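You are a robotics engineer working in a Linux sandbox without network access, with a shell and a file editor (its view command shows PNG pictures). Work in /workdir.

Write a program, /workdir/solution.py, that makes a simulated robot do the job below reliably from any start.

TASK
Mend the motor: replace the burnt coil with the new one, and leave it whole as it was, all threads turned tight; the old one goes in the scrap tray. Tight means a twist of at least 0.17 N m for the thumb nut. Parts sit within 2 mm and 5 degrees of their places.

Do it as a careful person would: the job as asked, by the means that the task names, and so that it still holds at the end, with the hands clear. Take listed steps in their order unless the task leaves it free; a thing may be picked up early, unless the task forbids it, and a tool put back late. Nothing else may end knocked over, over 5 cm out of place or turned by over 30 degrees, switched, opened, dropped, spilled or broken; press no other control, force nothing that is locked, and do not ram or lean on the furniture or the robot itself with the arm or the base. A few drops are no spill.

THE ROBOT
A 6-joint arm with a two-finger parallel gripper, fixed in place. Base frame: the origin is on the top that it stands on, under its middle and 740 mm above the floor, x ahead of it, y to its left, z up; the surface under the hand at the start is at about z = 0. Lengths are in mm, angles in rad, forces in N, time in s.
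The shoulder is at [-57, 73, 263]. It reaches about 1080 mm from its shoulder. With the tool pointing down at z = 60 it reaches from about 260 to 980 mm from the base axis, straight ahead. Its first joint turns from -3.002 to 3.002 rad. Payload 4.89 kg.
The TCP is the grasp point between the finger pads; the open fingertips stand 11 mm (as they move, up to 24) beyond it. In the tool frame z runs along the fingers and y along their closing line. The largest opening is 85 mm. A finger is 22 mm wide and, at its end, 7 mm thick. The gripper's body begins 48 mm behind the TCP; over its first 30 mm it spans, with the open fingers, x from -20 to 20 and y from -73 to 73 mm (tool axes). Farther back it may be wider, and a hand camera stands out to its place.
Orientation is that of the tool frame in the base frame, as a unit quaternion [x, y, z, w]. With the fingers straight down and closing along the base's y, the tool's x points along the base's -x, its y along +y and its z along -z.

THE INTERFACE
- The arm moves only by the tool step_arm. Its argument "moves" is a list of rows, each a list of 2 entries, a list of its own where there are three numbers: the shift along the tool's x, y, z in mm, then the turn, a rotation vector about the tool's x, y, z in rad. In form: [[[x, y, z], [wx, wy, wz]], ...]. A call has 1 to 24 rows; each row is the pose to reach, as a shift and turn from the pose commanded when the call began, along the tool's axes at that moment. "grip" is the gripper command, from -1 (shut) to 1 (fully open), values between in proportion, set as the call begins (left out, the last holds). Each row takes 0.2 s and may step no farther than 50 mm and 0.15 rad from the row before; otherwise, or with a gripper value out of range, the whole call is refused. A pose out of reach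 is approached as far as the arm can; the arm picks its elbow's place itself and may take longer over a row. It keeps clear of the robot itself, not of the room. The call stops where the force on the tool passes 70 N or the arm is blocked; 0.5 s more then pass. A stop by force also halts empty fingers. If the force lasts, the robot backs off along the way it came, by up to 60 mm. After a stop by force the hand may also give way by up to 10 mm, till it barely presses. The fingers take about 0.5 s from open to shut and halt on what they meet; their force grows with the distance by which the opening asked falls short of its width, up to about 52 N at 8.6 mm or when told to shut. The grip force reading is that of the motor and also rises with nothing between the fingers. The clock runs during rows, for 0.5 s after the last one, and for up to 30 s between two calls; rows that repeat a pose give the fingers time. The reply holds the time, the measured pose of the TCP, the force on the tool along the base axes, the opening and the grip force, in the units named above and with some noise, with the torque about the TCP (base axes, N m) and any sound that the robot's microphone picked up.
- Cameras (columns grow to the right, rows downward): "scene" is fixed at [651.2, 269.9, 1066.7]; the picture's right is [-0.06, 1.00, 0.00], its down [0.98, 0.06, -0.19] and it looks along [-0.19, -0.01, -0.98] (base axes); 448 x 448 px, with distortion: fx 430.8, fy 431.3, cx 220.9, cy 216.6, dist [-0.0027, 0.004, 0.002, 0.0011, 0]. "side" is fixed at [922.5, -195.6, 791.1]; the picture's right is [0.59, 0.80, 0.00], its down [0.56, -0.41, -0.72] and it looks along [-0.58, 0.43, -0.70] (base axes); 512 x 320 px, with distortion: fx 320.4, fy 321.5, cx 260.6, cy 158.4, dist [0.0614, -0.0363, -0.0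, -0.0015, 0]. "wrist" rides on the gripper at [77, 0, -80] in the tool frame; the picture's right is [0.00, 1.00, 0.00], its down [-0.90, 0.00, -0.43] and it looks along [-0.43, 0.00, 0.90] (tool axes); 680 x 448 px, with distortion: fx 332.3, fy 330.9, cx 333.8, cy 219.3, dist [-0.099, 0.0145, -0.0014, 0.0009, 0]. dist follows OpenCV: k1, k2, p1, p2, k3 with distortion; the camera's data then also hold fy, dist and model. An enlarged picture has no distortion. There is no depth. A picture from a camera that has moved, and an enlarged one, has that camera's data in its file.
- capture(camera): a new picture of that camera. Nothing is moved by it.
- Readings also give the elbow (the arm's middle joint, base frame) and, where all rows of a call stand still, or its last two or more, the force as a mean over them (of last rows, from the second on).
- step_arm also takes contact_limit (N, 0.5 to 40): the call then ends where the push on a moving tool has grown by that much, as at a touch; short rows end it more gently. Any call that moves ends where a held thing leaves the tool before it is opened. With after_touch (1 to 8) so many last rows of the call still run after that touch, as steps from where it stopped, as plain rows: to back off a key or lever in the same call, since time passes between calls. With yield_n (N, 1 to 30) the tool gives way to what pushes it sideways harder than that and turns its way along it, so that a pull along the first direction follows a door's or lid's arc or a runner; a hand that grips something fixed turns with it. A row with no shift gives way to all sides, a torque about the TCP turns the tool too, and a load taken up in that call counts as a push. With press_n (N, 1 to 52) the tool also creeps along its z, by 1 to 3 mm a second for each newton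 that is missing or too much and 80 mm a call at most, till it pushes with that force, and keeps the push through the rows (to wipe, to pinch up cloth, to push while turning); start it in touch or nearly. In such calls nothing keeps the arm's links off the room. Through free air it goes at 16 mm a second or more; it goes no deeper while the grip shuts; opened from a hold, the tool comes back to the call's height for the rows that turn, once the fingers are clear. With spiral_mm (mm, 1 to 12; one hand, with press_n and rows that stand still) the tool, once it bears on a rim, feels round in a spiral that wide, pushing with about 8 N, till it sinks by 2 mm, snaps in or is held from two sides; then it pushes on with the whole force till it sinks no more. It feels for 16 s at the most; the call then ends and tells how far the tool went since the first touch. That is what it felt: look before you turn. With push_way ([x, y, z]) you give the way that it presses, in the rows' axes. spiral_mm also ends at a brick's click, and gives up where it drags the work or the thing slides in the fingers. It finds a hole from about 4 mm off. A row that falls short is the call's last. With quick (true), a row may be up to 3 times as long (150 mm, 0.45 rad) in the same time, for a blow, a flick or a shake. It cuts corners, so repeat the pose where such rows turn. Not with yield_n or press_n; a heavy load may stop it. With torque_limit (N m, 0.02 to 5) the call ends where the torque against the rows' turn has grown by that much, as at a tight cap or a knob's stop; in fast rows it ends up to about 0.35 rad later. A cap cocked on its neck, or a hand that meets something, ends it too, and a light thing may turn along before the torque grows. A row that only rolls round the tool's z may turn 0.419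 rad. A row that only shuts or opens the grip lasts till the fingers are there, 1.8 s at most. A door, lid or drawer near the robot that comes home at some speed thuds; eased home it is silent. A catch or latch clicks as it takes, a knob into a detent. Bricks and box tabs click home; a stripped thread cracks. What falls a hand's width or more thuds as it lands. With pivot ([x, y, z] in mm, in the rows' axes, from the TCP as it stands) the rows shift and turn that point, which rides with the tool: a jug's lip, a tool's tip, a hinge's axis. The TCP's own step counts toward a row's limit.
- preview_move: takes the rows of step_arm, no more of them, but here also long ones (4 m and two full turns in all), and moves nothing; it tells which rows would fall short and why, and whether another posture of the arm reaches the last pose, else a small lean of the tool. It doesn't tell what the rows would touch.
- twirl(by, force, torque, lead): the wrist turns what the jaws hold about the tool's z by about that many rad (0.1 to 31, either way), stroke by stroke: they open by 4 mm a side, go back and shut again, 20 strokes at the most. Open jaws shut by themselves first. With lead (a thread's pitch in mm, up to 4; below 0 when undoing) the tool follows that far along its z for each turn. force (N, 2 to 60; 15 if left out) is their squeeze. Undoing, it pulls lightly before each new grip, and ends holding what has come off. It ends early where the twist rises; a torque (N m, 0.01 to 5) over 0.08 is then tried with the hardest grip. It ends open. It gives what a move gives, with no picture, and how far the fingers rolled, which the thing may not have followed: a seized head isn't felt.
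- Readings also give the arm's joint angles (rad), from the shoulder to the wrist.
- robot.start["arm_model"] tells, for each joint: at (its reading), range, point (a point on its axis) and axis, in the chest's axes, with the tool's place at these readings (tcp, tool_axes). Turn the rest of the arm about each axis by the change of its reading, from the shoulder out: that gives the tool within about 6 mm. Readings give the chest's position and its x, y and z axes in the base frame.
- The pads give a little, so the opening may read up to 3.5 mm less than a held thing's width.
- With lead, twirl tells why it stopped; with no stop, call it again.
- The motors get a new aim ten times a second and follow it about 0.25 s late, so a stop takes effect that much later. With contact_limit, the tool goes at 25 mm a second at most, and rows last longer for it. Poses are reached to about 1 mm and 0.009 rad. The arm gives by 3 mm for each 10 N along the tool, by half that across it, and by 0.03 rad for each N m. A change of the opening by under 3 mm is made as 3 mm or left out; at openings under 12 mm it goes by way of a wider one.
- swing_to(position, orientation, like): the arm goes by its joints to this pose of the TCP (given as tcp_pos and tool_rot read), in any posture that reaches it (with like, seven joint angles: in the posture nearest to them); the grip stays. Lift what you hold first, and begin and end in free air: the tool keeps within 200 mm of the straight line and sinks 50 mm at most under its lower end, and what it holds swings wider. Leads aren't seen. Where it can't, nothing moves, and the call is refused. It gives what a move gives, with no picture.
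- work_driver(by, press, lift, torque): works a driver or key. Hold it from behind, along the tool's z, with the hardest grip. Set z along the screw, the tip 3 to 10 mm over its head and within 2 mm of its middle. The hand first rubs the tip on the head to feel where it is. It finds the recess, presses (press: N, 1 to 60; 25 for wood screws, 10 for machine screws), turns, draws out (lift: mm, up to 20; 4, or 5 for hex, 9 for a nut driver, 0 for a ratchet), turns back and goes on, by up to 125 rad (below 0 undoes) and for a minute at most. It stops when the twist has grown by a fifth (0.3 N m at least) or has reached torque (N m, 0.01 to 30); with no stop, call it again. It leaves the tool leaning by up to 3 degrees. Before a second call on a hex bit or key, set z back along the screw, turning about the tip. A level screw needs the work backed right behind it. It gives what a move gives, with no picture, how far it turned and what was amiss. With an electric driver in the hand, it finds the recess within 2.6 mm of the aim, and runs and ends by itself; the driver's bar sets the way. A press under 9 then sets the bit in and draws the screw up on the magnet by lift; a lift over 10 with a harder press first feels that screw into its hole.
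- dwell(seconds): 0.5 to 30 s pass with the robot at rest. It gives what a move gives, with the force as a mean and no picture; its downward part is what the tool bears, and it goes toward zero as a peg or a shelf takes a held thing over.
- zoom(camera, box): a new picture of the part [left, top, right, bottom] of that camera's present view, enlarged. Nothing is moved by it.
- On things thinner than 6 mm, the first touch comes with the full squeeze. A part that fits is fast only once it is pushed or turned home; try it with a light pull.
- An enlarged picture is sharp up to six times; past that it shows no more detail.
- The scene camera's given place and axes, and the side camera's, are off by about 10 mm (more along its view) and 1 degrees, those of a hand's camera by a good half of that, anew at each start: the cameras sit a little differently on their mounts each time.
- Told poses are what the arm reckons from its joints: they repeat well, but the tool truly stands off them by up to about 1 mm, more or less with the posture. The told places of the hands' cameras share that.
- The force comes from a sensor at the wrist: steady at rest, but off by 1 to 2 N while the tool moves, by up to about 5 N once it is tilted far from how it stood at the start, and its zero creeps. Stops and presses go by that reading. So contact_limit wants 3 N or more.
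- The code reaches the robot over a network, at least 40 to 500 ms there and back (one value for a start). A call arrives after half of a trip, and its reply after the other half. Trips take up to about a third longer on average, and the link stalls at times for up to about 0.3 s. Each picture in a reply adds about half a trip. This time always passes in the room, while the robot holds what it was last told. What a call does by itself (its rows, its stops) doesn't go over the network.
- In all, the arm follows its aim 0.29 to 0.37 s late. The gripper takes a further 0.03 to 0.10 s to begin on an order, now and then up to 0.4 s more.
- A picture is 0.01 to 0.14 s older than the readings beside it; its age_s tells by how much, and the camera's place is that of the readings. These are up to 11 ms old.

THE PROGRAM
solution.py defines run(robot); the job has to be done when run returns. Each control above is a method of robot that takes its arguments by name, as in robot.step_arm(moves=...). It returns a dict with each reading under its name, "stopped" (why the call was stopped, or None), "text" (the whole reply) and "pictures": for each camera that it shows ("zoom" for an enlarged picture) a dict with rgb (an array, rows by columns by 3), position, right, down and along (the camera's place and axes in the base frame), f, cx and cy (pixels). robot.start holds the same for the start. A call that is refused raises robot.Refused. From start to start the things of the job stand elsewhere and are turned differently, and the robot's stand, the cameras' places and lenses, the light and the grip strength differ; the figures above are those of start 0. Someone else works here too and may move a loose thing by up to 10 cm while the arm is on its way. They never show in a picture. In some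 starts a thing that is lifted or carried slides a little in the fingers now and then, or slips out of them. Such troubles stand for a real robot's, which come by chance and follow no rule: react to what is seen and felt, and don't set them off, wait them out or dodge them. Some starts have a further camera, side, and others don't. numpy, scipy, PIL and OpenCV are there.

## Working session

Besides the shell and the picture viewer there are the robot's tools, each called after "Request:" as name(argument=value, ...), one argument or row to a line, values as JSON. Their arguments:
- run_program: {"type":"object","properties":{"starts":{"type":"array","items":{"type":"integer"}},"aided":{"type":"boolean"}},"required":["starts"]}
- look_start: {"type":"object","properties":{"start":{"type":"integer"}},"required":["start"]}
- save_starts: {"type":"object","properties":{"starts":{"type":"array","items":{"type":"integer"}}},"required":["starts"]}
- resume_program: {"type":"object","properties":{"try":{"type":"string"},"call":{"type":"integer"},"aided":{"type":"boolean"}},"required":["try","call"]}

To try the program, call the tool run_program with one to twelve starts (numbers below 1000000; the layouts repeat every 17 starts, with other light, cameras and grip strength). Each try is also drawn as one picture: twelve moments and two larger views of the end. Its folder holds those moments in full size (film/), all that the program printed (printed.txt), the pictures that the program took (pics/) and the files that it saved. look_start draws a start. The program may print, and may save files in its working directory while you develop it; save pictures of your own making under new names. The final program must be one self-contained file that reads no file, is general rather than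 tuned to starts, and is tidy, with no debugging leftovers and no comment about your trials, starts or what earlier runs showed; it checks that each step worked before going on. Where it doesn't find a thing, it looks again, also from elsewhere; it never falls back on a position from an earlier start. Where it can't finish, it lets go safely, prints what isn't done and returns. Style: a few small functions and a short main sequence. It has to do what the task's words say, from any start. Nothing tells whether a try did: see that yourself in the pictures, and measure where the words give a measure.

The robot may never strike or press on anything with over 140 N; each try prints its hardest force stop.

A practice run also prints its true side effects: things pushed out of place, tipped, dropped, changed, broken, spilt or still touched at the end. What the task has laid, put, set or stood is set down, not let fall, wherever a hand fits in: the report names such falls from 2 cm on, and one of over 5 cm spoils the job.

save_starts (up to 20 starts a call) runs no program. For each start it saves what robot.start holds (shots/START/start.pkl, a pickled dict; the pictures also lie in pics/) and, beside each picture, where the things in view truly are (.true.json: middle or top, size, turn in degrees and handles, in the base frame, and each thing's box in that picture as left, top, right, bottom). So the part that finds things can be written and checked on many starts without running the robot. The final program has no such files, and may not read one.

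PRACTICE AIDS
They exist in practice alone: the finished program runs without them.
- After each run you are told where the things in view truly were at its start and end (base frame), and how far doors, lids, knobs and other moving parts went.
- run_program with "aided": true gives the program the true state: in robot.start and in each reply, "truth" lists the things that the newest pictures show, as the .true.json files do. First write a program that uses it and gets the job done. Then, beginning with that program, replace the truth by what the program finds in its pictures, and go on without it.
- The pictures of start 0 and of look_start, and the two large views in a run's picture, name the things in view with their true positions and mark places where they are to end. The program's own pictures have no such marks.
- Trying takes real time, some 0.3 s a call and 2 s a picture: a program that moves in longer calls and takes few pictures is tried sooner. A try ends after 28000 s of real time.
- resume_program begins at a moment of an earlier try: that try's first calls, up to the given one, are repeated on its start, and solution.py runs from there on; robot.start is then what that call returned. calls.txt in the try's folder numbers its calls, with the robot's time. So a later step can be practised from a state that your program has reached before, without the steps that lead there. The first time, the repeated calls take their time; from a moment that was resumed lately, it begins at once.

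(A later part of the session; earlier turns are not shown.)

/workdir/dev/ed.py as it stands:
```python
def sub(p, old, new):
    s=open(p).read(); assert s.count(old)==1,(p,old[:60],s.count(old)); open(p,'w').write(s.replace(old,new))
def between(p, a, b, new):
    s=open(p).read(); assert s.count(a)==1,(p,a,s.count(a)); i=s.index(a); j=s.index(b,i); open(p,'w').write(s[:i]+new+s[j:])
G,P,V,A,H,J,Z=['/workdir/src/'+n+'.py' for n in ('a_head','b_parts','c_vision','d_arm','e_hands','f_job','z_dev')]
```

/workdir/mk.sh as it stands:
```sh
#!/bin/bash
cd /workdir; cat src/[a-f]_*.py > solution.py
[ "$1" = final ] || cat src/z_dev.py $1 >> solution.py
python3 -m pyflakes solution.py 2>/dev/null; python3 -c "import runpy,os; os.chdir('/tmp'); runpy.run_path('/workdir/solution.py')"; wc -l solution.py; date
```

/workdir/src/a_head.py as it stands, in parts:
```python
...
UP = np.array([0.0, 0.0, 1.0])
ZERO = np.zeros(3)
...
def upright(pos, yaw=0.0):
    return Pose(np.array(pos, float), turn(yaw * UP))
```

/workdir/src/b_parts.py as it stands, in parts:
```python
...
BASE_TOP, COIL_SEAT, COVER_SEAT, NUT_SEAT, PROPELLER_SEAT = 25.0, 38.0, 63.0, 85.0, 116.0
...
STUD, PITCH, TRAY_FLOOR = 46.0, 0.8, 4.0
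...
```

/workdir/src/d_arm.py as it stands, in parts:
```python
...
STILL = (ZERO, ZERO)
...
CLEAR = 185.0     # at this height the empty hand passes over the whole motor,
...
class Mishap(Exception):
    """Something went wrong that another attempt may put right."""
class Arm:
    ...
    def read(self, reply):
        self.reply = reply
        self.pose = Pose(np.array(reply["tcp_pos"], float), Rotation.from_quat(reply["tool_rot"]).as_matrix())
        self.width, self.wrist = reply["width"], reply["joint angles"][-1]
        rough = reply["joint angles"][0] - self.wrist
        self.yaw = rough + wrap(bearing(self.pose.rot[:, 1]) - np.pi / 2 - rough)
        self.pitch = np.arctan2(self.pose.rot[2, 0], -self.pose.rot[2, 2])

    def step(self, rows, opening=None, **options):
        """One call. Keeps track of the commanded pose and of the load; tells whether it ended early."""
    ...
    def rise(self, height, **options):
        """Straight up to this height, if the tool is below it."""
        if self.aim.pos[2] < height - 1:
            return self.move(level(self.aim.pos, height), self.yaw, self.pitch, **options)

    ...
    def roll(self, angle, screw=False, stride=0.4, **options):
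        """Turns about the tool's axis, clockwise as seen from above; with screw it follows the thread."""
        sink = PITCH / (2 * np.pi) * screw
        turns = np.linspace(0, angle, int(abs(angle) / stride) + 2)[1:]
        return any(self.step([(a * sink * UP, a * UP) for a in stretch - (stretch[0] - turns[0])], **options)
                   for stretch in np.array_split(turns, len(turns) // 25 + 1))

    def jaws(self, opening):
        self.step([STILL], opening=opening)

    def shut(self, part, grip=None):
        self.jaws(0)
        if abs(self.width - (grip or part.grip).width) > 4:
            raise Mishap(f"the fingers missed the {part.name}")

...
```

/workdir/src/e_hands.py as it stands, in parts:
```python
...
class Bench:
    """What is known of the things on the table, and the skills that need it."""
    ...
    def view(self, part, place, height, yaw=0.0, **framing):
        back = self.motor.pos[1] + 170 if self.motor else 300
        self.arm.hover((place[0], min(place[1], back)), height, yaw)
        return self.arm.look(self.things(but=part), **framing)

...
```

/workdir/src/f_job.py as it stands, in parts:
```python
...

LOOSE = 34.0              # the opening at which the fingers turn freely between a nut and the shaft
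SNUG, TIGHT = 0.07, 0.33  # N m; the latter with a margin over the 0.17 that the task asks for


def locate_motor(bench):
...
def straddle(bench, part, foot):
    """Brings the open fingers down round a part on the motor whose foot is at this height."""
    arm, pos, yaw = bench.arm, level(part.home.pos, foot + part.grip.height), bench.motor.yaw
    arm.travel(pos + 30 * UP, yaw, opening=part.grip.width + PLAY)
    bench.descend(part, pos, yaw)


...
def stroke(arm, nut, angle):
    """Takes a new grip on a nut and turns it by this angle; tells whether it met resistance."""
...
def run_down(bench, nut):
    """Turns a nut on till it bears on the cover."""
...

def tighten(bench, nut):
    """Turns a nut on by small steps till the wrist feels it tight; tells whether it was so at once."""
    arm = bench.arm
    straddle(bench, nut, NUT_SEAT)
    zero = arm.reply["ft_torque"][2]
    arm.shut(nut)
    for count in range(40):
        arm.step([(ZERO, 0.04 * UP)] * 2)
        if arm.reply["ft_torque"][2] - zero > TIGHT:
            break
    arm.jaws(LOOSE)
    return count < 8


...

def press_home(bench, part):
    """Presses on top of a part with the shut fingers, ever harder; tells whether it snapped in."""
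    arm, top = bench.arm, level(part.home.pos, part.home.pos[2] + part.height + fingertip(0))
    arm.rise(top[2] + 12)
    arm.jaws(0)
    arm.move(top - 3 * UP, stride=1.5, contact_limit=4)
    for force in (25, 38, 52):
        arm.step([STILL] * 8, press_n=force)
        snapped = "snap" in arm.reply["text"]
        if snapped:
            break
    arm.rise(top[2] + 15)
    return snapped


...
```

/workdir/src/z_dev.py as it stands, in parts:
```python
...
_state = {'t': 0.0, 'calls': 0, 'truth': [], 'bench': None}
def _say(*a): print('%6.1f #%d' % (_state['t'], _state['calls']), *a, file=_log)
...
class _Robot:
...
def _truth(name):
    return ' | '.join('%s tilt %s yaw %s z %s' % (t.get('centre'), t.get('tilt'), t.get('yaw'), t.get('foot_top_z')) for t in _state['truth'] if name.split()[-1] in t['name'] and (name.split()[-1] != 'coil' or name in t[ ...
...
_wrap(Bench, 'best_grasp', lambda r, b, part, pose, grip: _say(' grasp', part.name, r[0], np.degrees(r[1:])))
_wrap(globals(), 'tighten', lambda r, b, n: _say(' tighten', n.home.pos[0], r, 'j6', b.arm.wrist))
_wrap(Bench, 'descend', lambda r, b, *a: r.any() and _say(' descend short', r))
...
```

View /workdir/v/a.png

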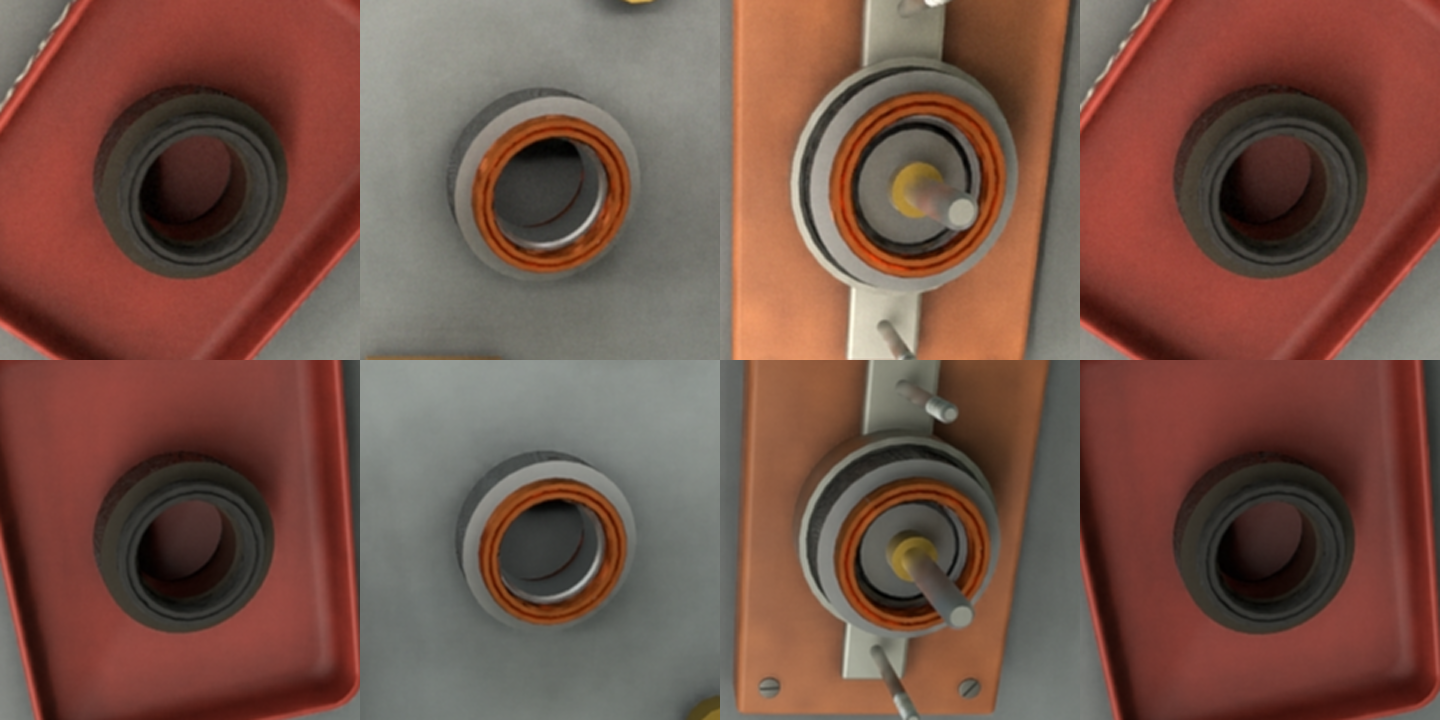

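```bash
cd /workdir && cat > dev/x4.py <<'EOF'


def _curve(bench, nut, angle, limit=0.4, step=0.04):
    arm = bench.arm
    straddle(bench, nut, NUT_SEAT)
    arm.step([STILL] * 3); zero = arm.reply["ft_torque"][2]
    arm.shut(nut); out = []
    for k in range(int(abs(angle) / step)):
        arm.step([(ZERO, np.sign(angle) * step * UP)] * 3)
        out.append('%.2f/%.0f' % (arm.reply["ft_torque"][2] - zero, arm.width * 10 - 200))
        if angle > 0 and arm.reply["ft_torque"][2] - zero > limit: break
    arm.jaws(LOOSE); arm.rise(CLEAR); arm.roll(-arm.wrist)
    bench.view(bench.cover, bench.motor.pos, 230)
    _say('CURVE', nut.home.pos[0].round(), angle, ' '.join(out), '\n      ', _truth('nut'), '||', _truth('cover'))
def _experiment(bench):
    a, b = bench.nuts
    _curve(bench, a, -2.0, step=0.05); _curve(bench, a, 2.6)
    _curve(bench, b, -2.0, step=0.05); _curve(bench, a, -2.0, step=0.05)
    _curve(bench, b, 2.6); _curve(bench, a, 2.6); _curve(bench, b, 2.6); _curve(bench, a, 2.6)
_plan = plan
def plan(bench): return _plan(bench)[:3] + [('x', _experiment)]
EOF
./mk.sh dev/x4.py
```

```text
1283 solution.py
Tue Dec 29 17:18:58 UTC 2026
```

Request:
run_program(
  starts=[37],
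  aided=true,
)

```text
start 37: the program ran to its end; ended at 630 s after 451 calls; force stops 0; side effects: none; picture: runs/031_start37/film.png
truly, at the start (base frame, mm): new coil middle [528.0, 122.0, 20.0], turned -177.0 degrees; motor cover middle [350.0, 200.0, 81.0], turned 0.0 degrees; thumb nut middle [304.0, 200.0, 93.0], turned 0.0 degrees; thumb nut middle [396.0, 200.0, 93.0], turned 0.0 degrees; fan propeller middle [349.0, 214.0, 134.0], turned 0.0 degrees; burnt coil middle [350.0, 200.0, 58.0], turned 0.0 degrees; motor scrap top [701.0, 248.0, 4.0], turned -13.0 degrees; washer rest middle [710.0, -40.0, 7.0], turned -9.0 degrees; scrap tray middle [701.0, 248.0, 13.0], turned -13.0 degrees
truly, at the end (base frame, mm): motor rotor middle [350.0, 200.0, 86.0], turned -1.0 degrees; new coil middle [528.0, 122.0, 20.0], turned -177.0 degrees; motor cover middle [350.0, 201.0, 80.0], turned 0.0 degrees; thumb nut middle [304.0, 200.0, 93.0], turned -65.0 degrees; thumb nut middle [396.0, 200.0, 93.0], turned -80.0 degrees; fan propeller middle [383.0, 30.0, 18.0], turned 0.0 degrees; burnt coil middle [350.0, 200.0, 58.0], turned 0.0 degrees; motor scrap top [701.0, 248.0, 4.0], turned -13.0 degrees; rotor stand middle [540.0, 310.0, 8.0], turned 0.0 degrees; fan motor leaflet middle [350.0, 522.0, 133.0], turned -8.0 degrees; pivot block middle [210.0, -120.0, 15.0], turned -14.0 degrees; scrap tray middle [701.0, 248.0, 13.0], turned -13.0 degrees
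The motor is mended.
```

```bash
cd /workdir && grep -A1 CURVE runs/031_start37/log.txt
```

```text
 125.5 #81 CURVE 305.0 -2.0 -0.22/48 -0.21/48 -0.15/48 -0.03/44 0.05/40 0.10/36 0.06/32 -0.27/32 -0.28/32 -0.25/32 -0.27/32 -0.19/32 -0.14/32 -0.17/32 -0.14/32 -0.10/32 -0.08/32 -0.05/32 -0.04/32 -0.05/32 -0.03/32 -0.04/32 -0.04/32 -0.05/32 -0.04/32 -0.05/32 -0.02/32 -0.02/32 -0.04/32 -0.04/32 -0.04/32 -0.04/32 -0.03/32 -0.03/32 -0.03/32 -0.03/32 -0.03/32 -0.05/32 -0.02/32 -0.04/32 
       [304.0, 200.0, 93.0] tilt 0 yaw 91.0 z [85.0, 101.0] | [396.0, 200.0, 93.0] tilt 0 yaw 0.0 z [85.0, 101.0] || [350.0, 200.0, 81.0] tilt 0 yaw 0.0 z [63.0, 98.0]
--
 210.0 #143 CURVE 305.0 2.6 0.02/48 0.02/48 -0.02/48 0.01/48 -0.02/48 0.02/48 -0.01/48 0.02/48 -0.02/48 0.02/48 0.00/48 0.03/48 0.00/48 0.04/48 0.02/48 0.02/48 -0.01/48 0.03/48 0.03/48 0.03/48 0.03/48 0.03/48 0.00/48 0.04/48 0.03/48 0.04/48 0.05/48 0.02/48 0.05/48 0.10/48 0.14/48 0.16/48 0.17/48 0.20/48 0.18/48 0.16/48 0.11/48 0.08/44 -0.01/40 -0.02/40 -0.14/36 0.04/32 0.20/32 0.24/32 0.27/32 0.27/32 0.33/32 0.29/32 0.33/32 0.26/32 0.68/36 
       [304.0, 200.0, 93.0] tilt 0 yaw 0.0 z [85.0, 101.0] | [396.0, 200.0, 93.0] tilt 0 yaw 0.0 z [85.0, 101.0] || [350.0, 200.0, 81.0] tilt 0 yaw 0.0 z [63.0, 98.0]
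--
 279.2 #194 CURVE 397.0 -2.0 -0.26/48 -0.22/48 -0.15/48 0.02/44 0.01/40 0.06/40 0.08/36 -0.23/32 -0.25/32 -0.24/32 -0.28/32 -0.24/32 -0.20/32 -0.16/32 -0.15/32 -0.15/32 -0.09/32 -0.05/32 -0.06/32 -0.05/32 -0.04/32 -0.04/32 -0.04/32 -0.04/32 -0.04/32 -0.04/32 -0.04/32 -0.03/32 -0.04/32 -0.02/32 -0.04/32 -0.04/32 -0.04/32 -0.03/32 -0.03/32 -0.04/32 -0.03/32 -0.03/32 -0.04/32 -0.04/32 
       [304.0, 200.0, 93.0] tilt 0 yaw 0.0 z [85.0, 101.0] | [396.0, 200.0, 93.0] tilt 0 yaw 91.0 z [85.0, 101.0] || [350.0, 200.0, 81.0] tilt 0 yaw 0.0 z [63.0, 98.0]
--
 348.6 #245 CURVE 305.0 -2.0 -0.03/48 -0.27/48 -0.24/48 -0.20/48 -0.17/48 -0.13/48 -0.13/48 -0.10/48 -0.06/48 -0.03/48 -0.03/48 -0.03/48 -0.04/48 -0.03/48 -0.03/48 -0.03/48 -0.04/48 -0.02/48 -0.05/48 -0.03/48 -0.03/48 -0.03/48 -0.03/48 -0.04/48 -0.04/48 -0.03/48 -0.03/48 -0.04/48 -0.04/48 -0.04/48 0.00/48 -0.02/48 -0.02/48 -0.03/48 -0.02/48 -0.02/48 -0.02/48 -0.03/48 -0.02/48 -0.04/48 
       [304.0, 200.0, 93.0] tilt 0 yaw 114.0 z [85.0, 101.0] | [396.0, 200.0, 93.0] tilt 0 yaw 91.0 z [85.0, 101.0] || [350.0, 200.0, 81.0] tilt 0 yaw 0.0 z [63.0, 98.0]
--
 452.6 #321 CURVE 397.0 2.6 0.02/48 0.04/48 0.03/48 0.02/48 0.02/48 0.03/48 0.03/48 0.03/48 0.03/48 0.02/48 0.02/48 0.02/48 0.03/48 0.02/48 0.02/48 0.01/48 0.03/48 0.03/48 0.03/48 0.03/48 0.04/48 0.04/48 0.03/48 0.03/48 0.03/48 0.02/48 0.03/48 0.01/48 0.02/48 0.02/48 0.03/48 0.03/48 0.03/48 0.02/48 0.02/48 0.02/48 0.01/48 0.03/48 0.03/48 0.04/48 0.03/48 0.03/48 0.04/48 0.03/48 0.02/48 0.04/48 0.03/48 0.04/48 0.04/48 0.04/48 0.03/48 0.03/48 0.03/48 0.06/48 0.03/48 0.03/48 0.05/48 0.06/48 0.05/48 0.07/48 0.07/48 0.07/48 0.09/48 0.07/48 0.07/48 
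       [304.0, 200.0, 93.0] tilt 0 yaw 114.0 z [85.0, 101.0] | [396.0, 200.0, 93.0] tilt 0 yaw -56.0 z [85.0, 101.0] || [350.0, 201.0, 81.0] tilt 0 yaw 0.0 z [63.0, 98.0]
--
 556.8 #397 CURVE 305.0 2.6 0.00/32 0.03/32 0.02/32 0.03/32 0.05/32 0.03/32 0.02/32 0.03/32 0.03/32 0.03/32 0.04/32 0.03/32 0.03/32 0.01/32 0.04/32 0.04/32 0.04/32 0.04/32 0.04/32 0.04/32 0.05/32 0.03/32 0.05/32 0.05/32 0.04/32 0.04/32 0.03/32 0.05/32 0.05/32 0.06/32 0.06/32 0.07/32 0.07/32 0.07/32 0.07/32 0.08/32 0.08/32 0.11/32 0.10/32 0.10/32 0.04/32 0.04/32 0.07/32 0.16/32 0.13/32 0.11/32 0.12/32 0.09/32 0.13/32 0.20/32 0.22/32 0.06/32 0.04/32 0.24/32 0.24/32 0.13/32 0.05/32 0.23/32 0.16/32 0.21/32 0.25/32 0.11/32 0.05/32 0.16/32 0.20/32 
       [304.0, 200.0, 93.0] tilt 0 yaw -35.0 z [85.0, 101.0] | [396.0, 200.0, 93.0] tilt 0 yaw -56.0 z [85.0, 101.0] || [350.0, 201.0, 80.0] tilt 0 yaw 0.0 z [63.0, 98.0]
--
 586.7 #419 CURVE 397.0 2.6 0.30/44 0.22/44 0.24/44 0.33/44 0.23/44 0.28/44 0.38/44 0.27/44 0.24/44 0.22/44 0.42/44 
       [304.0, 200.0, 93.0] tilt 0 yaw -35.0 z [85.0, 101.0] | [396.0, 200.0, 93.0] tilt 0 yaw -80.0 z [85.0, 101.0] || [350.0, 201.0, 80.0] tilt 0 yaw 0.0 z [63.0, 98.0]
--
 629.4 #450 CURVE 305.0 2.6 0.04/44 -0.02/40 -0.18/36 -0.05/32 0.04/32 0.12/32 0.22/32 0.28/32 0.31/32 0.26/32 0.35/32 0.36/32 0.28/32 0.37/32 0.29/32 0.39/32 0.39/32 0.39/32 0.37/36 0.42/36 
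       [304.0, 200.0, 93.0] tilt 0 yaw -65.0 z [85.0, 101.0] | [396.0, 200.0, 93.0] tilt 0 yaw -80.0 z [85.0, 101.0] || [350.0, 201.0, 80.0] tilt 0 yaw 0.0 z [63.0, 98.0]
```

```bash
cd /workdir && cat dev/x2.py; grep -E 'calib' runs/030_start37/log.txt runs/030_start34/log.txt; sed -n '392,396p' runs/030_start37/calls.txt | cut -c1-150
```

```text
def run(robot):
    r=_Robot(robot); r.start=dict(robot.start); r.start['pictures']=robot.capture(camera='wrist')['pictures']; b=Bench(r); arm=b.arm; _state['bench']=b; _state['limit']=5000
    b.motor=upright((400.2,249.8,0))
    for n,x in zip(b.nuts,(-STUD,STUD)): n.home=b.motor@upright((x,0,NUT_SEAT))
    def yaws():
        arm.rise(150); arm.look(); return [(t['centre'][0],t['yaw'],t['foot_top_z'][0]) for t in _state['truth'] if t['name'] in('thumb nut','motor cover')]
    def tw(n,tq):
        straddle(b,n,NUT_SEAT); rep=arm.twirl(by=16,lead=0.8,torque=tq,force=25)
        _print('twirl',n.home.pos[0],tq,rep['fingers rolled'],[l for l in rep['text'].split('\n') if 'heard' in l],yaws())
    def own(n,tq):
        straddle(b,n,NUT_SEAT); z=arm.reply['ft_torque'][2]; arm.jaws(0); out=[]; w0=arm.wrist
        for k in range(40):
            arm.step([(ZERO,0.04*UP),(ZERO,0.04*UP)]); t=arm.reply['ft_torque'][2]-z; out.append('%.2f/%.2f'%(arm.wrist-w0,t))
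            if abs(t)>tq: break
        arm.step([STILL]*10); out.append('then %.2f'%(arm.reply['ft_torque'][2]-z))
        arm.jaws(LOOSE); _print('own',n.home.pos[0],' '.join(out),yaws())
    _print(yaws())
    A,B=b.nuts
    tw(A,0.07); straddle(b,A,NUT_SEAT); stroke(arm,A,-1.5); arm.jaws(LOOSE); _print(yaws()); tw(B,0.07)
    for k in range(6): own(b.nuts[k%2],0.3)
    for k in range(4): tw(b.nuts[k%2],0.3)
    for k in range(2): own(b.nuts[k%2],0.3)
runs/030_start37/log.txt:  12.7 #7   calib [350.59 200.48 116.  ] tilt 0.0 yaw -30.2 0.99 [3.25 1.64 7.67] [-0.33  0.05 -0.04]
runs/030_start37/log.txt:  54.2 #30   calib [350.51 200.57  63.  ] tilt 0.0 yaw 0.0 0.87 [2.82 2.61 6.8 ] [-0.16  0.17 -0.3 ]
runs/030_start34/log.txt:  13.3 #7   calib [300.36 201.33 116.  ] tilt 0.0 yaw -29.9 0.99 [-3.29 -1.37 14.76] [ 0.03 -0.4  -0.13]
runs/030_start34/log.txt:  55.4 #30   calib [299.95 201.18  63.  ] tilt 0.0 yaw 0.2 0.82 [-3.71 -0.91 13.37] [ 0.1  -0.35 -0.11]
392 766.8 s step_arm
393 768.4 s step_arm
394 770.4 s step_arm
395 772.1 s step_arm
396 772.2 s capture
```

```bash
cd /workdir && cat > dev/x4.py <<'EOF'


def _state_of(bench):
    arm = bench.arm
    arm.rise(CLEAR); arm.roll(-arm.wrist); bench.view(bench.cover, bench.motor.pos, 230)
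    return ' '.join('%s:%s/%s' % (t['centre'], t['yaw'], t['tilt']) for t in _state['truth'] if t['name'] in ('thumb nut', 'motor cover'))
def _curve(bench, nut, angle, limit=0.4, step=0.04):
    arm = bench.arm
    straddle(bench, nut, NUT_SEAT)
    arm.step([STILL] * 3); zero = arm.reply["ft_torque"][2]
    arm.shut(nut); out = []
    for k in range(int(abs(angle) / step)):
        arm.step([(ZERO, np.sign(angle) * step * UP)] * 3)
        out.append('%.0f%s' % (100 * (arm.reply["ft_torque"][2] - zero), "'" if arm.width > 23.8 else ''))
        if angle > 0 and arm.reply["ft_torque"][2] - zero > limit: break
    arm.jaws(LOOSE)
    _say('CURVE', nut.home.pos[0].round(), angle, ' '.join(out), '\n      ', _state_of(bench))
def _resumed(robot, x, y):
    r = _Robot(robot); r.start = dict(robot.start); r.start['pictures'] = robot.capture(camera='wrist')['pictures']
    b = Bench(r); _state['bench'] = b; _state['limit'] = 5000
    b.motor = upright((x, y, 0))
    for n, x in zip(b.nuts, (-STUD, STUD)): n.home = b.motor @ upright((x, 0, NUT_SEAT))
    return b
def run(robot):
    bench = _resumed(robot, 350.5, 200.4); a, b = bench.nuts
    _say('CURVE start\n', _state_of(bench))
    _curve(bench, a, -1.4); _curve(bench, a, 3.0, limit=0.55)
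    _curve(bench, b, -1.4); _curve(bench, b, 3.0, limit=0.55)
    _curve(bench, a, 3.0, limit=0.55); _curve(bench, a, -1.4)
EOF
./mk.sh dev/x4.py
```

```text
1291 solution.py
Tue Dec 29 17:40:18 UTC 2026
```

Request:
resume_program(
  try="030_start37",
  call=393,
  aided=true,
)

```text
start 37: the program ran to its end; ended at 1165 s after 294 calls; force stops 0; side effects: none; picture: runs/032_start37/film.png
truly, at the start (base frame, mm): new coil middle [528.0, 122.0, 20.0], turned -177.0 degrees; motor cover middle [350.0, 200.0, 81.0], turned 0.0 degrees; thumb nut middle [304.0, 200.0, 93.0], turned 0.0 degrees; thumb nut middle [396.0, 200.0, 93.0], turned 0.0 degrees; fan propeller middle [349.0, 214.0, 134.0], turned 0.0 degrees; burnt coil middle [350.0, 200.0, 58.0], turned 0.0 degrees; motor scrap top [701.0, 248.0, 4.0], turned -13.0 degrees; washer rest middle [710.0, -40.0, 7.0], turned -9.0 degrees; scrap tray middle [701.0, 248.0, 13.0], turned -13.0 degrees
truly, at the end (base frame, mm): motor rotor middle [350.0, 200.0, 86.0], turned 0.0 degrees; new coil middle [350.0, 200.0, 58.0], turned -177.0 degrees; motor cover middle [350.0, 200.0, 81.0], turned 0.0 degrees; thumb nut middle [304.0, 200.0, 93.0], turned 12.0 degrees; thumb nut middle [396.0, 200.0, 93.0], turned -124.0 degrees; fan propeller middle [384.0, 30.0, 18.0], turned 0.0 degrees; burnt coil middle [701.0, 249.0, 24.0], turned 0.0 degrees; motor scrap top [701.0, 248.0, 4.0], turned -13.0 degrees; rotor stand middle [540.0, 310.0, 8.0], turned 0.0 degrees; fan motor leaflet middle [350.0, 522.0, 133.0], turned -8.0 degrees; pivot block middle [210.0, -120.0, 15.0], turned -14.0 degrees; scrap tray middle [701.0, 248.0, 13.0], turned -13.0 degrees
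```

```bash
cd /workdir && grep -A1 -E 'CURVE|crack' runs/032_start37/log.txt | cut -c1-400
```

```text
 773.5 #5 CURVE start
 [350.0, 200.0, 81.0]:0.0/0 [304.0, 200.0, 93.0]:-35.0/0 [396.0, 200.0, 93.0]:-115.0/0
--
 836.1 #51 CURVE 304.0 -1.4 -21' -32' -24' 0' -3' -15' -7' -8' -5' -13' -3' -6' -10' -6' -5' -10' -7' -6' -6' -7' -7' -6' -4' -6' -6' -3' -4' -5' -5' -6' -4' -5' -4' -5' -5' 
       [350.0, 200.0, 81.0]:0.0/0 [304.0, 200.0, 93.0]:52.0/0 [396.0, 200.0, 93.0]:-115.0/0
--
 924.4 #116 CURVE 304.0 3.0 -4' -2' 3' 1' -2' 3' 5' 3' 4' -2' 4' 5' 2' 2' 3' 5' 6' 8' 6' 6' 5' 5' 6' -2' -2' -3 -4 4 -3 -1 0 0 1 9 2 9 14 6 20 24 21 11 31 15 14 13 10 44 46 53 30 50 28 56 
       [350.0, 200.0, 81.0]:0.0/0 [304.0, 200.0, 93.0]:-52.0/0 [396.0, 200.0, 93.0]:-115.0/0
--
 986.6 #162 CURVE 396.0 -1.4 -7 -5 -26 -14 -2 -7 -21 -5 -5 -19 -11 -18 -11 -13 -13 -12 -11 -1 -11 6 -3 4 4 0 4 -9 -1 -8 -5 -7 -6 -5 -3 -5 -6 
       [350.0, 200.0, 81.0]:0.0/0 [304.0, 200.0, 93.0]:-52.0/0 [396.0, 200.0, 93.0]:-33.0/0
--
1064.1 #219 CURVE 396.0 3.0 -1' -5' -1 -5 -5 8 -3 1 9 6 -6 -5 2 -1 -1 8 8 9 8 6 13 8 10 3 7 7 15 13 14 14 17 19 15 21 22 20 21 21 33 22 39 27 28 51 38 59 
       [350.0, 200.0, 81.0]:0.0/0 [304.0, 200.0, 93.0]:-52.0/0 [396.0, 200.0, 93.0]:-124.0/0
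--
1102.6 #247 CURVE 304.0 3.0 34' 24' 21' 8' 18' -1' 8' 9' -2' -2' -17 -14 16 34 50 55 63 
       [350.0, 200.0, 81.0]:0.0/0 [304.0, 200.0, 93.0]:-56.0/0 [396.0, 200.0, 93.0]:-124.0/0
--
1164.9 #293 CURVE 304.0 -1.4 20' 10' 15 17 -24 -49 -41 -34 -31 -49 -16 -50 -27 -31 -18 -31 -29 -12 -27 -24 -7 -18 -7 -12 -7 -5 -15 -4 -10 -9 -5 -10 0 -7 1 
       [350.0, 200.0, 81.0]:0.0/0 [304.0, 200.0, 93.0]:12.0/0 [396.0, 200.0, 93.0]:-124.0/0
```

```bash
cd /workdir && cp dev/x4.py dev/x5.py && python3 - <<'EOF'
s=open('/workdir/dev/x5.py').read()
s=s[:s.index('def run(robot)')].replace("t['name'] in ('thumb nut', 'motor cover'))","t['name'] in ('thumb nut', 'motor cover') and t['centre'][2] > 50)").replace("(t['centre'], t['yaw'], t['tilt'])","(t['foot_top_z'], t['yaw'], t['tilt'])")
s+='''
def _experiment(bench):
    a, b = bench.nuts
    _say('CURVE start\\n', _state_of(bench))
    for k in range(5): _curve(bench, a, 2.6, step=0.08)
    _curve(bench, a, -1.2)
_plan = plan
def plan(bench): return _plan(bench)[:6] + [('n', fit_nut, bench.nuts[0]), ('x', _experiment)]
'''
open('/workdir/dev/x5.py','w').write(s)
EOF
./mk.sh dev/x5.py
```

```text
1293 solution.py
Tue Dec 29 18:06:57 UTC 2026
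```

Request:
run_program(
  starts=[37],
  aided=true,
)

```text
start 37: the program ran to its end; ended at 608 s after 358 calls; force stops 0; side effects: none; picture: runs/033_start37/film.png
truly, at the start (base frame, mm): new coil middle [528.0, 122.0, 20.0], turned -177.0 degrees; motor cover middle [350.0, 200.0, 81.0], turned 0.0 degrees; thumb nut middle [304.0, 200.0, 93.0], turned 0.0 degrees; thumb nut middle [396.0, 200.0, 93.0], turned 0.0 degrees; fan propeller middle [349.0, 214.0, 134.0], turned 0.0 degrees; burnt coil middle [350.0, 200.0, 58.0], turned 0.0 degrees; motor scrap top [701.0, 248.0, 4.0], turned -13.0 degrees; washer rest middle [710.0, -40.0, 7.0], turned -9.0 degrees; scrap tray middle [701.0, 248.0, 13.0], turned -13.0 degrees
truly, at the end (base frame, mm): motor rotor middle [350.0, 200.0, 86.0], turned 0.0 degrees; new coil middle [528.0, 122.0, 20.0], turned -177.0 degrees; motor cover middle [576.0, 1.0, 18.0], turned 0.0 degrees; thumb nut middle [304.0, 200.0, 93.0], turned 31.0 degrees; thumb nut middle [461.0, 131.0, 8.0], turned -111.0 degrees; fan propeller middle [383.0, 29.0, 18.0], turned 0.0 degrees; burnt coil middle [350.0, 200.0, 58.0], turned 0.0 degrees; motor scrap top [701.0, 248.0, 4.0], turned -13.0 degrees; rotor stand middle [540.0, 310.0, 8.0], turned 0.0 degrees; fan motor leaflet middle [350.0, 522.0, 133.0], turned -8.0 degrees; pivot block middle [210.0, -120.0, 15.0], turned -14.0 degrees; scrap tray middle [701.0, 248.0, 13.0], turned -13.0 degrees
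The motor is mended.
```

```bash
cd /workdir && grep -A1 -E 'CURVE|crack' runs/033_start37/log.txt | cut -c1-400
```

```text
 384.0 #193 CURVE start
 [85.0, 101.0]:-170.0/0
--
 443.0 #236 CURVE 304.0 2.6 3' 1' 3' 1' 1' 0' 2' 0' 1' 1' 1' 1' 1' 2 1 2 2 3 2 3 2 1 2 2 3 1 2 2 2 2 2 1 
       [85.0, 101.0]:54.0/0
--
 490.9 #271 CURVE 304.0 2.6 2' 1' 1' 1' 2' 2' 1' 1' 2' 0' -1' 3' 1' 0' 3' -5 2 7 10 14 16 21 24 67 
       [85.0, 101.0]:-38.0/0
--
 511.2 #286 CURVE 304.0 2.6 7' -5' 4 55 
       [85.0, 101.0]:-38.0/0
--
 531.7 #301 CURVE 304.0 2.6 9' -1' 3 48 
       [85.0, 101.0]:-38.0/0
--
 552.3 #316 CURVE 304.0 2.6 8' -3' 1 47 
       [85.0, 101.0]:-38.0/0
--
 607.7 #357 CURVE 304.0 -1.2 -20' -20' -25' -22' -17' -18' -15' -14' -9' -10' -6' -5' -3' -3' -2' -4' -3' -2' -3' -2' -3' -3' -2' -3' 0' -3' -2' -3' -4' -3' 
       [85.0, 101.0]:31.0/0
```

```bash
cd /workdir; for d in runs/033_start37 runs/030_start*; do echo == $d; grep -E 'examine thumb|END nut' $d/log.txt | sed -E 's/.*(TRUE|END nut)/\1/' | cut -c1-200; done
```

```text
== runs/033_start37
TRUE [490.0, 201.0, 8.0] tilt 0 yaw -67.0 z [0.0, 16.0] | [461.0, 131.0, 8.0] tilt 0 yaw -111.0 z [0.0, 16.0]
END nut [304.0, 200.0, 93.0] tilt 0 yaw 31.0 z [85.0, 101.0] | [461.0, 131.0, 8.0] tilt 0 yaw -111.0 z [0.0, 16.0]
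== runs/030_start34
TRUE [435.0, 151.0, 8.0] tilt 0 yaw -111.0 z [0.0, 16.0] | [501.0, 111.0, 8.0] tilt 0 yaw -113.0 z [0.0, 16.0]
TRUE [254.0, 200.0, 93.0] tilt 0 yaw 129.0 z [85.0, 101.0] | [501.0, 111.0, 8.0] tilt 0 yaw -113.0 z [0.0, 16.0]
END nut [254.0, 200.0, 93.0] tilt 0 yaw -115.0 z [85.0, 101.0] | [346.0, 200.0, 93.0] tilt 0 yaw -117.0 z [85.0, 101.0]
== runs/030_start35
TRUE [540.0, 200.0, 8.0] tilt 0 yaw -67.0 z [0.0, 16.0] | [520.0, 115.0, 8.0] tilt 0 yaw -113.0 z [0.0, 16.0]
TRUE [586.0, 124.0, 8.0] tilt 0 yaw -72.0 z [0.0, 16.0] | [520.0, 115.0, 8.0] tilt 0 yaw -113.0 z [0.0, 16.0]
TRUE [586.0, 124.0, 8.0] tilt 0 yaw -72.0 z [0.0, 16.0] | [520.0, 115.0, 8.0] tilt 0 yaw -113.0 z [0.0, 16.0]
TRUE [354.0, 200.0, 93.0] tilt 0 yaw 170.0 z [85.0, 101.0] | [520.0, 115.0, 8.0] tilt 0 yaw -113.0 z [0.0, 16.0]
END nut [354.0, 200.0, 93.0] tilt 0 yaw -69.0 z [85.0, 101.0] | [446.0, 200.0, 93.0] tilt 0 yaw -119.0 z [85.0, 101.0]
== runs/030_start36
TRUE [541.0, 150.0, 8.0] tilt 0 yaw -111.0 z [0.0, 16.0] | [500.0, 115.0, 8.0] tilt 0 yaw -127.0 z [0.0, 16.0]
TRUE [354.0, 200.0, 93.0] tilt 0 yaw 119.0 z [85.0, 101.0] | [500.0, 115.0, 8.0] tilt 0 yaw -127.0 z [0.0, 16.0]
END nut [354.0, 200.0, 93.0] tilt 0 yaw -113.0 z [85.0, 101.0] | [446.0, 200.0, 93.0] tilt 0 yaw -125.0 z [85.0, 101.0]
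== runs/030_start37
TRUE [485.0, 201.0, 8.0] tilt 0 yaw -67.0 z [0.0, 16.0] | [462.0, 131.0, 8.0] tilt 0 yaw -112.0 z [0.0, 16.0]
TRUE [304.0, 200.0, 93.0] tilt 0 yaw -170.0 z [85.0, 101.0] | [462.0, 131.0, 8.0] tilt 0 yaw -112.0 z [0.0, 16.0]
END nut [304.0, 200.0, 93.0] tilt 0 yaw -35.0 z [85.0, 101.0] | [396.0, 200.0, 93.0] tilt 0 yaw -115.0 z [85.0, 101.0]
== runs/030_start38
TRUE [540.0, 250.0, 8.0] tilt 0 yaw -65.0 z [0.0, 16.0] | [530.0, 170.0, 8.0] tilt 0 yaw -111.0 z [0.0, 16.0]
TRUE [354.0, 250.0, 93.0] tilt 0 yaw 120.0 z [85.0, 101.0] | [530.0, 170.0, 8.0] tilt 0 yaw -111.0 z [0.0, 16.0]
END nut [354.0, 250.0, 93.0] tilt 0 yaw -99.0 z [85.0, 101.0] | [446.0, 250.0, 93.0] tilt 0 yaw -117.0 z [85.0, 101.0]
== runs/030_start39
TRUE [541.0, 105.0, 8.0] tilt 0 yaw -67.0 z [0.0, 16.0] | [560.0, 15.0, 8.0] tilt 0 yaw -112.0 z [0.0, 16.0]
TRUE [354.0, 250.0, 93.0] tilt 0 yaw 176.0 z [85.0, 101.0] | [560.0, 15.0, 8.0] tilt 0 yaw -112.0 z [0.0, 16.0]
END nut [354.0, 250.0, 93.0] tilt 0 yaw -68.0 z [85.0, 101.0] | [446.0, 250.0, 93.0] tilt 0 yaw -120.0 z [85.0, 101.0]
== runs/030_start40
TRUE [571.0, 70.0, 8.0] tilt 0 yaw -113.0 z [0.0, 16.0] | [615.0, 10.0, 8.0] tilt 0 yaw -102.0 z [0.0, 16.0]
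TRUE [404.0, 150.0, 93.0] tilt 0 yaw 116.0 z [85.0, 101.0] | [615.0, 10.0, 8.0] tilt 0 yaw -102.0 z [0.0, 16.0]
TRUE [404.0, 150.0, 93.0] tilt 0 yaw 116.0 z [85.0, 101.0] | [540.0, 98.0, 8.0] tilt 0 yaw -119.0 z [0.0, 16.0]
END nut [404.0, 150.0, 93.0] tilt 0 yaw -119.0 z [85.0, 101.0] | [496.0, 150.0, 93.0] tilt 0 yaw 109.0 z [85.0, 101.0]
== runs/030_start41
TRUE [591.0, 101.0, 8.0] tilt 0 yaw -67.0 z [0.0, 16.0] | [580.0, 19.0, 8.0] tilt 0 yaw -112.0 z [0.0, 16.0]
TRUE [404.0, 100.0, 93.0] tilt 0 yaw 110.0 z [85.0, 101.0] | [580.0, 19.0, 8.0] tilt 0 yaw -112.0 z [0.0, 16.0]
END nut [404.0, 100.0, 93.0] tilt 0 yaw -101.0 z [85.0, 101.0] | [496.0, 100.0, 93.0] tilt 0 yaw -116.0 z [85.0, 101.0]
```

```bash
cd /workdir && python3 - <<'EOF'
s=open('/workdir/dev/x4.py').read()
s=s[:s.index('def run(robot)')]+'''def run(robot):
    bench = _resumed(robot, 350.5, 200.4); a, b = bench.nuts
    _curve(bench, b, -2.7, step=0.3); _curve(bench, b, -2.7, step=0.3)
    _curve(bench, a, -1.2); _curve(bench, a, 2.7, limit=0.45)
    _curve(bench, a, -2.7, step=0.3); _curve(bench, a, -2.7, step=0.3)
    _curve(bench, b, 2.7, step=0.3); _curve(bench, b, 1.5, step=0.3); _curve(bench, b, 2.7, limit=0.45)
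    _curve(bench, a, 2.7, step=0.3); _curve(bench, a, 1.5, step=0.3); _curve(bench, a, 2.7, limit=0.45)
    _curve(bench, a, 2.0, limit=5); _curve(bench, b, 2.0, limit=5); _curve(bench, a, -1.6)
'''
open('/workdir/dev/x4.py','w').write(s)
EOF
./mk.sh dev/x4.py
```

```text
1293 solution.py
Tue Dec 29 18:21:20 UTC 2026
```

Request:
resume_program(
  try="030_start37",
  call=393,
  aided=true,
)

```text
start 37: the program ran to its end; ended at 1487 s after 521 calls; force stops 0; side effects: none; picture: runs/034_start37/film.png
truly, at the start (base frame, mm): new coil middle [528.0, 122.0, 20.0], turned -177.0 degrees; motor cover middle [350.0, 200.0, 81.0], turned 0.0 degrees; thumb nut middle [304.0, 200.0, 93.0], turned 0.0 degrees; thumb nut middle [396.0, 200.0, 93.0], turned 0.0 degrees; fan propeller middle [349.0, 214.0, 134.0], turned 0.0 degrees; burnt coil middle [350.0, 200.0, 58.0], turned 0.0 degrees; motor scrap top [701.0, 248.0, 4.0], turned -13.0 degrees; washer rest middle [710.0, -40.0, 7.0], turned -9.0 degrees; scrap tray middle [701.0, 248.0, 13.0], turned -13.0 degrees
truly, at the end (base frame, mm): motor rotor middle [350.0, 200.0, 86.0], turned 0.0 degrees; new coil middle [350.0, 200.0, 58.0], turned -177.0 degrees; motor cover middle [350.0, 200.0, 81.0], turned 1.0 degrees; thumb nut middle [304.0, 200.0, 93.0], turned 23.0 degrees; thumb nut middle [396.0, 200.0, 93.0], turned -113.0 degrees; fan propeller middle [384.0, 30.0, 18.0], turned 0.0 degrees; burnt coil middle [701.0, 249.0, 24.0], turned 0.0 degrees; motor scrap top [701.0, 248.0, 4.0], turned -13.0 degrees; rotor stand middle [540.0, 310.0, 8.0], turned 0.0 degrees; fan motor leaflet middle [350.0, 522.0, 133.0], turned -8.0 degrees; pivot block middle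 [210.0, -120.0, 15.0], turned -14.0 degrees; scrap tray middle [701.0, 248.0, 13.0], turned -13.0 degrees
```

```bash
cd /workdir && grep -A1 -E 'CURVE|crack' runs/034_start37/log.txt | grep -v '^--' | cut -c1-330
```

```text
 795.3 #19 CURVE 396.0 -2.7 -20 -8 -4 -6 -4 -5 -4 -4 -4 
       [350.0, 200.0, 81.0]:0.0/0 [304.0, 200.0, 93.0]:-35.0/0 [396.0, 200.0, 93.0]:41.0/0
 823.4 #39 CURVE 396.0 -2.7 -1' 0' -1' -2' -1' -2' -1' -1' -5' 
       [350.0, 200.0, 81.0]:0.0/0 [304.0, 200.0, 93.0]:-35.0/0 [396.0, 200.0, 94.0]:-165.0/0
 878.7 #80 CURVE 304.0 -1.2 -3' -3' -4' -3' -3' -3' -4' -3' -4' -4' -2' -3' -4' -3' -2' -2' -3' -3' -3' -3' -4' -4' -3' -3' -3' -3' -2' -4' -4' -3' 
       [350.0, 200.0, 81.0]:0.0/0 [304.0, 200.0, 93.0]:34.0/0 [396.0, 200.0, 94.0]:-165.0/0
 985.5 #158 CURVE 304.0 2.7 2' 0' 2' -1' -2' 1' 1' 1' 1' 3' 3' 1' 3' 2' 2' 3' 2' 2' 1' 2' 3' 2' 2' 3' 2' 3' 2' 3' 2' 3' 2' 3' 4' 2' 4' 3' 3' 4' 4' 4' 4' 6' 6' 8' 8' 10' 10' 9' 11' 2' 1' 13' 12' 13' 14' 22' 18' 14' 18' 20' 26' 11' 26' 27' 26' 26' 28' 
       [350.0, 200.0, 81.0]:1.0/0 [304.0, 200.0, 93.0]:-119.0/0 [396.0, 200.0, 94.0]:-165.0/0
1013.8 #178 CURVE 304.0 -2.7 -10' -8' -7' -3' -3 -4 -3 -4 -2 
       [350.0, 200.0, 81.0]:0.0/0 [304.0, 200.0, 93.0]:41.0/0 [396.0, 200.0, 94.0]:-165.0/0
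1042.0 #198 CURVE 304.0 -2.7 -1' -3' 0' -3' -1' -2' -3' -3' -2' 
       [350.0, 200.0, 81.0]:0.0/0 [304.0, 200.0, 93.0]:-165.0/0 [396.0, 200.0, 94.0]:-165.0/0
1070.5 #218 CURVE 396.0 2.7 2 0 1 3 1 1 0 3 1 
       [350.0, 200.0, 81.0]:0.0/0 [304.0, 200.0, 93.0]:-165.0/0 [396.0, 200.0, 93.0]:47.0/0
1092.4 #234 CURVE 396.0 1.5 4' 4' 3' 2' 4' 
       [350.0, 200.0, 81.0]:0.0/0 [304.0, 200.0, 93.0]:-165.0/0 [396.0, 200.0, 93.0]:-38.0/0
1163.7 #286 CURVE 396.0 2.7 3' 1' 3' 0' 0' 3' 3' 4' 3' 2' 1' 3' 3' 2' 2' 4' -2' 2' 3' 3' 3' 2' 2' 2' 3' 3' 3' 1' 1' 2' 2' 3' 1' 3' 3' 1' -3 2 1 30 54 
       [350.0, 200.0, 81.0]:0.0/0 [304.0, 200.0, 93.0]:-165.0/0 [396.0, 200.0, 93.0]:-114.0/0
1192.1 #306 CURVE 304.0 2.7 1 2 3 2 2 2 2 4 4 
       [350.0, 201.0, 81.0]:0.0/0 [304.0, 200.0, 93.0]:48.0/0 [396.0, 200.0, 93.0]:-114.0/0
1213.9 #322 CURVE 304.0 1.5 -1' 5' 6' 15' -16 
       [350.0, 201.0, 81.0]:0.0/0 [304.0, 200.0, 93.0]:-24.0/0 [396.0, 200.0, 93.0]:-114.0/0
1247.5 #347 CURVE 304.0 2.7 11 29 2 33 38 36 29 36 34 32 30 39 39 52 
       [350.0, 201.0, 81.0]:0.0/0 [304.0, 200.0, 93.0]:-51.0/0 [396.0, 200.0, 93.0]:-114.0/0
1332.5 #408 CURVE 304.0 2.0 27' 30' 29' 27' 2' 15' 12' -14' -21' -5' -8 9 22 52 59 56 60 45' 54' 46' 46' 37' 37' 33' 30' 24' 20' 15' 16' 7' -5' 2' -11' -16 3 23 39 63 49 40' 43' 55' 42' 38' 23' 25' 20' 16' 17' 7' 
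       [350.0, 201.0, 81.0]:0.0/0 [304.0, 200.0, 93.0]:-64.0/0 [396.0, 200.0, 93.0]:-114.0/0
1417.2 #469 CURVE 396.0 2.0 35 62 69 61' 54' 49' 35' 36' 33' 29' 9' 21' 17' -1' 7' -6' -17' -20 -7 22 42 66 64' 48' 51' 50' 44' 34' 30' 31' 21' 18' 5' 3' 2' -11' -8' -24 -1 21 52 65 65' 45' 51' 42' 36' 39' 31' 27' 
       [350.0, 201.0, 81.0]:0.0/0 [304.0, 200.0, 93.0]:-64.0/0 [396.0, 200.0, 93.0]:-114.0/0
1486.5 #520 CURVE 304.0 -1.6 -7 -21 -55 -59 -43 -24 -55 -36 -53 -20 -27 -46 -23 -19 -40 -15 -17 -28 -17 -11 -14 -12 -15 -14 -10 -13 -10 -2 6 -3 4 0 3 0 -4 4 0 -3 -5 -4 
       [350.0, 200.0, 81.0]:1.0/0 [304.0, 200.0, 93.0]:23.0/0 [396.0, 200.0, 93.0]:-113.0/0
```

```bash
cd /workdir && python3 - <<'EOF'
exec(open('dev/ed.py').read())
sub(J,'''LOOSE = 34.0              # the opening at which the fingers turn freely between a nut and the shaft
SNUG, TIGHT = 0.07, 0.33  # N m; the latter with a margin over the 0.17 that the task asks for
''','''LOOSE = 34.0                       # the opening at which the fingers turn freely between a nut and the shaft
SNUG, TIGHT = 0.07, 0.3            # N m; the latter with a margin over the 0.17 that the task asks for
STAGES = (0.18, 0.32, 0.45, 0.45)  # N m; the twists to which the nuts are turned, each in turn
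''')
between(J,'def tighten(bench, nut):','def press_home','''def tighten(bench, nut, goal):
    """Turns a nut on by small steps till the wrist feels this twist; tells the greatest twist felt."""
    arm = bench.arm
    straddle(bench, nut, NUT_SEAT)
    zero, twists = arm.reply["ft_torque"][2], [0.0]
    arm.shut(nut)
    while twists[-1] < goal and len(twists) < 50:
        arm.step([(ZERO, np.clip((goal - twists[-1]) / 6, 0.025, 0.05) * UP)] * 2)
        twists.append(arm.reply["ft_torque"][2] - zero)
    arm.jaws(LOOSE)
    return max(twists)


def tighten_nuts(bench):
    """A nut that comes down alone tips the cover, so both are eased again and then tightened by turns."""
    for nut, ease in zip(bench.nuts, (0.8, 0.5)):
        run_down(bench, nut)
        stroke(bench.arm, nut, -ease)
        bench.arm.jaws(LOOSE)
    twists = [tighten(bench, nut, goal) for goal in STAGES for nut in bench.nuts]
    if min(twists[-2:]) < TIGHT:
        raise Mishap("the thumb nuts do not come tight")


''')
sub(Z,"lambda r, b, n: _say(' tighten', n.home.pos[0], r, 'j6', b.arm.wrist))","lambda r, b, n, g: _say(' tighten', n.home.pos[0].round(), g, round(r, 2), 'j6', b.arm.wrist))")
s=open('/workdir/dev/x4.py').read()
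s=s[:s.index('def _resumed')]+'''def _experiment(bench):
    a, b = bench.nuts
    _say('CURVE start\\n', _state_of(bench))
    if int(bench.arm.robot.start['pictures']['wrist']['rgb'].sum()) % 2: a, b = b, a
    _curve(bench, a, -1.0, step=0.025)
    tighten(bench, a, 0.45); tighten(bench, b, 0.45)
    _curve(bench, b, -1.0, step=0.025)
_plan = plan
def plan(bench): return _plan(bench)[:-2] + [('x', _experiment)]
'''
open('/workdir/dev/x6.py','w').write(s)
EOF
./mk.sh dev/x6.py
```

```text
1287 solution.py
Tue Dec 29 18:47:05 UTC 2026
```

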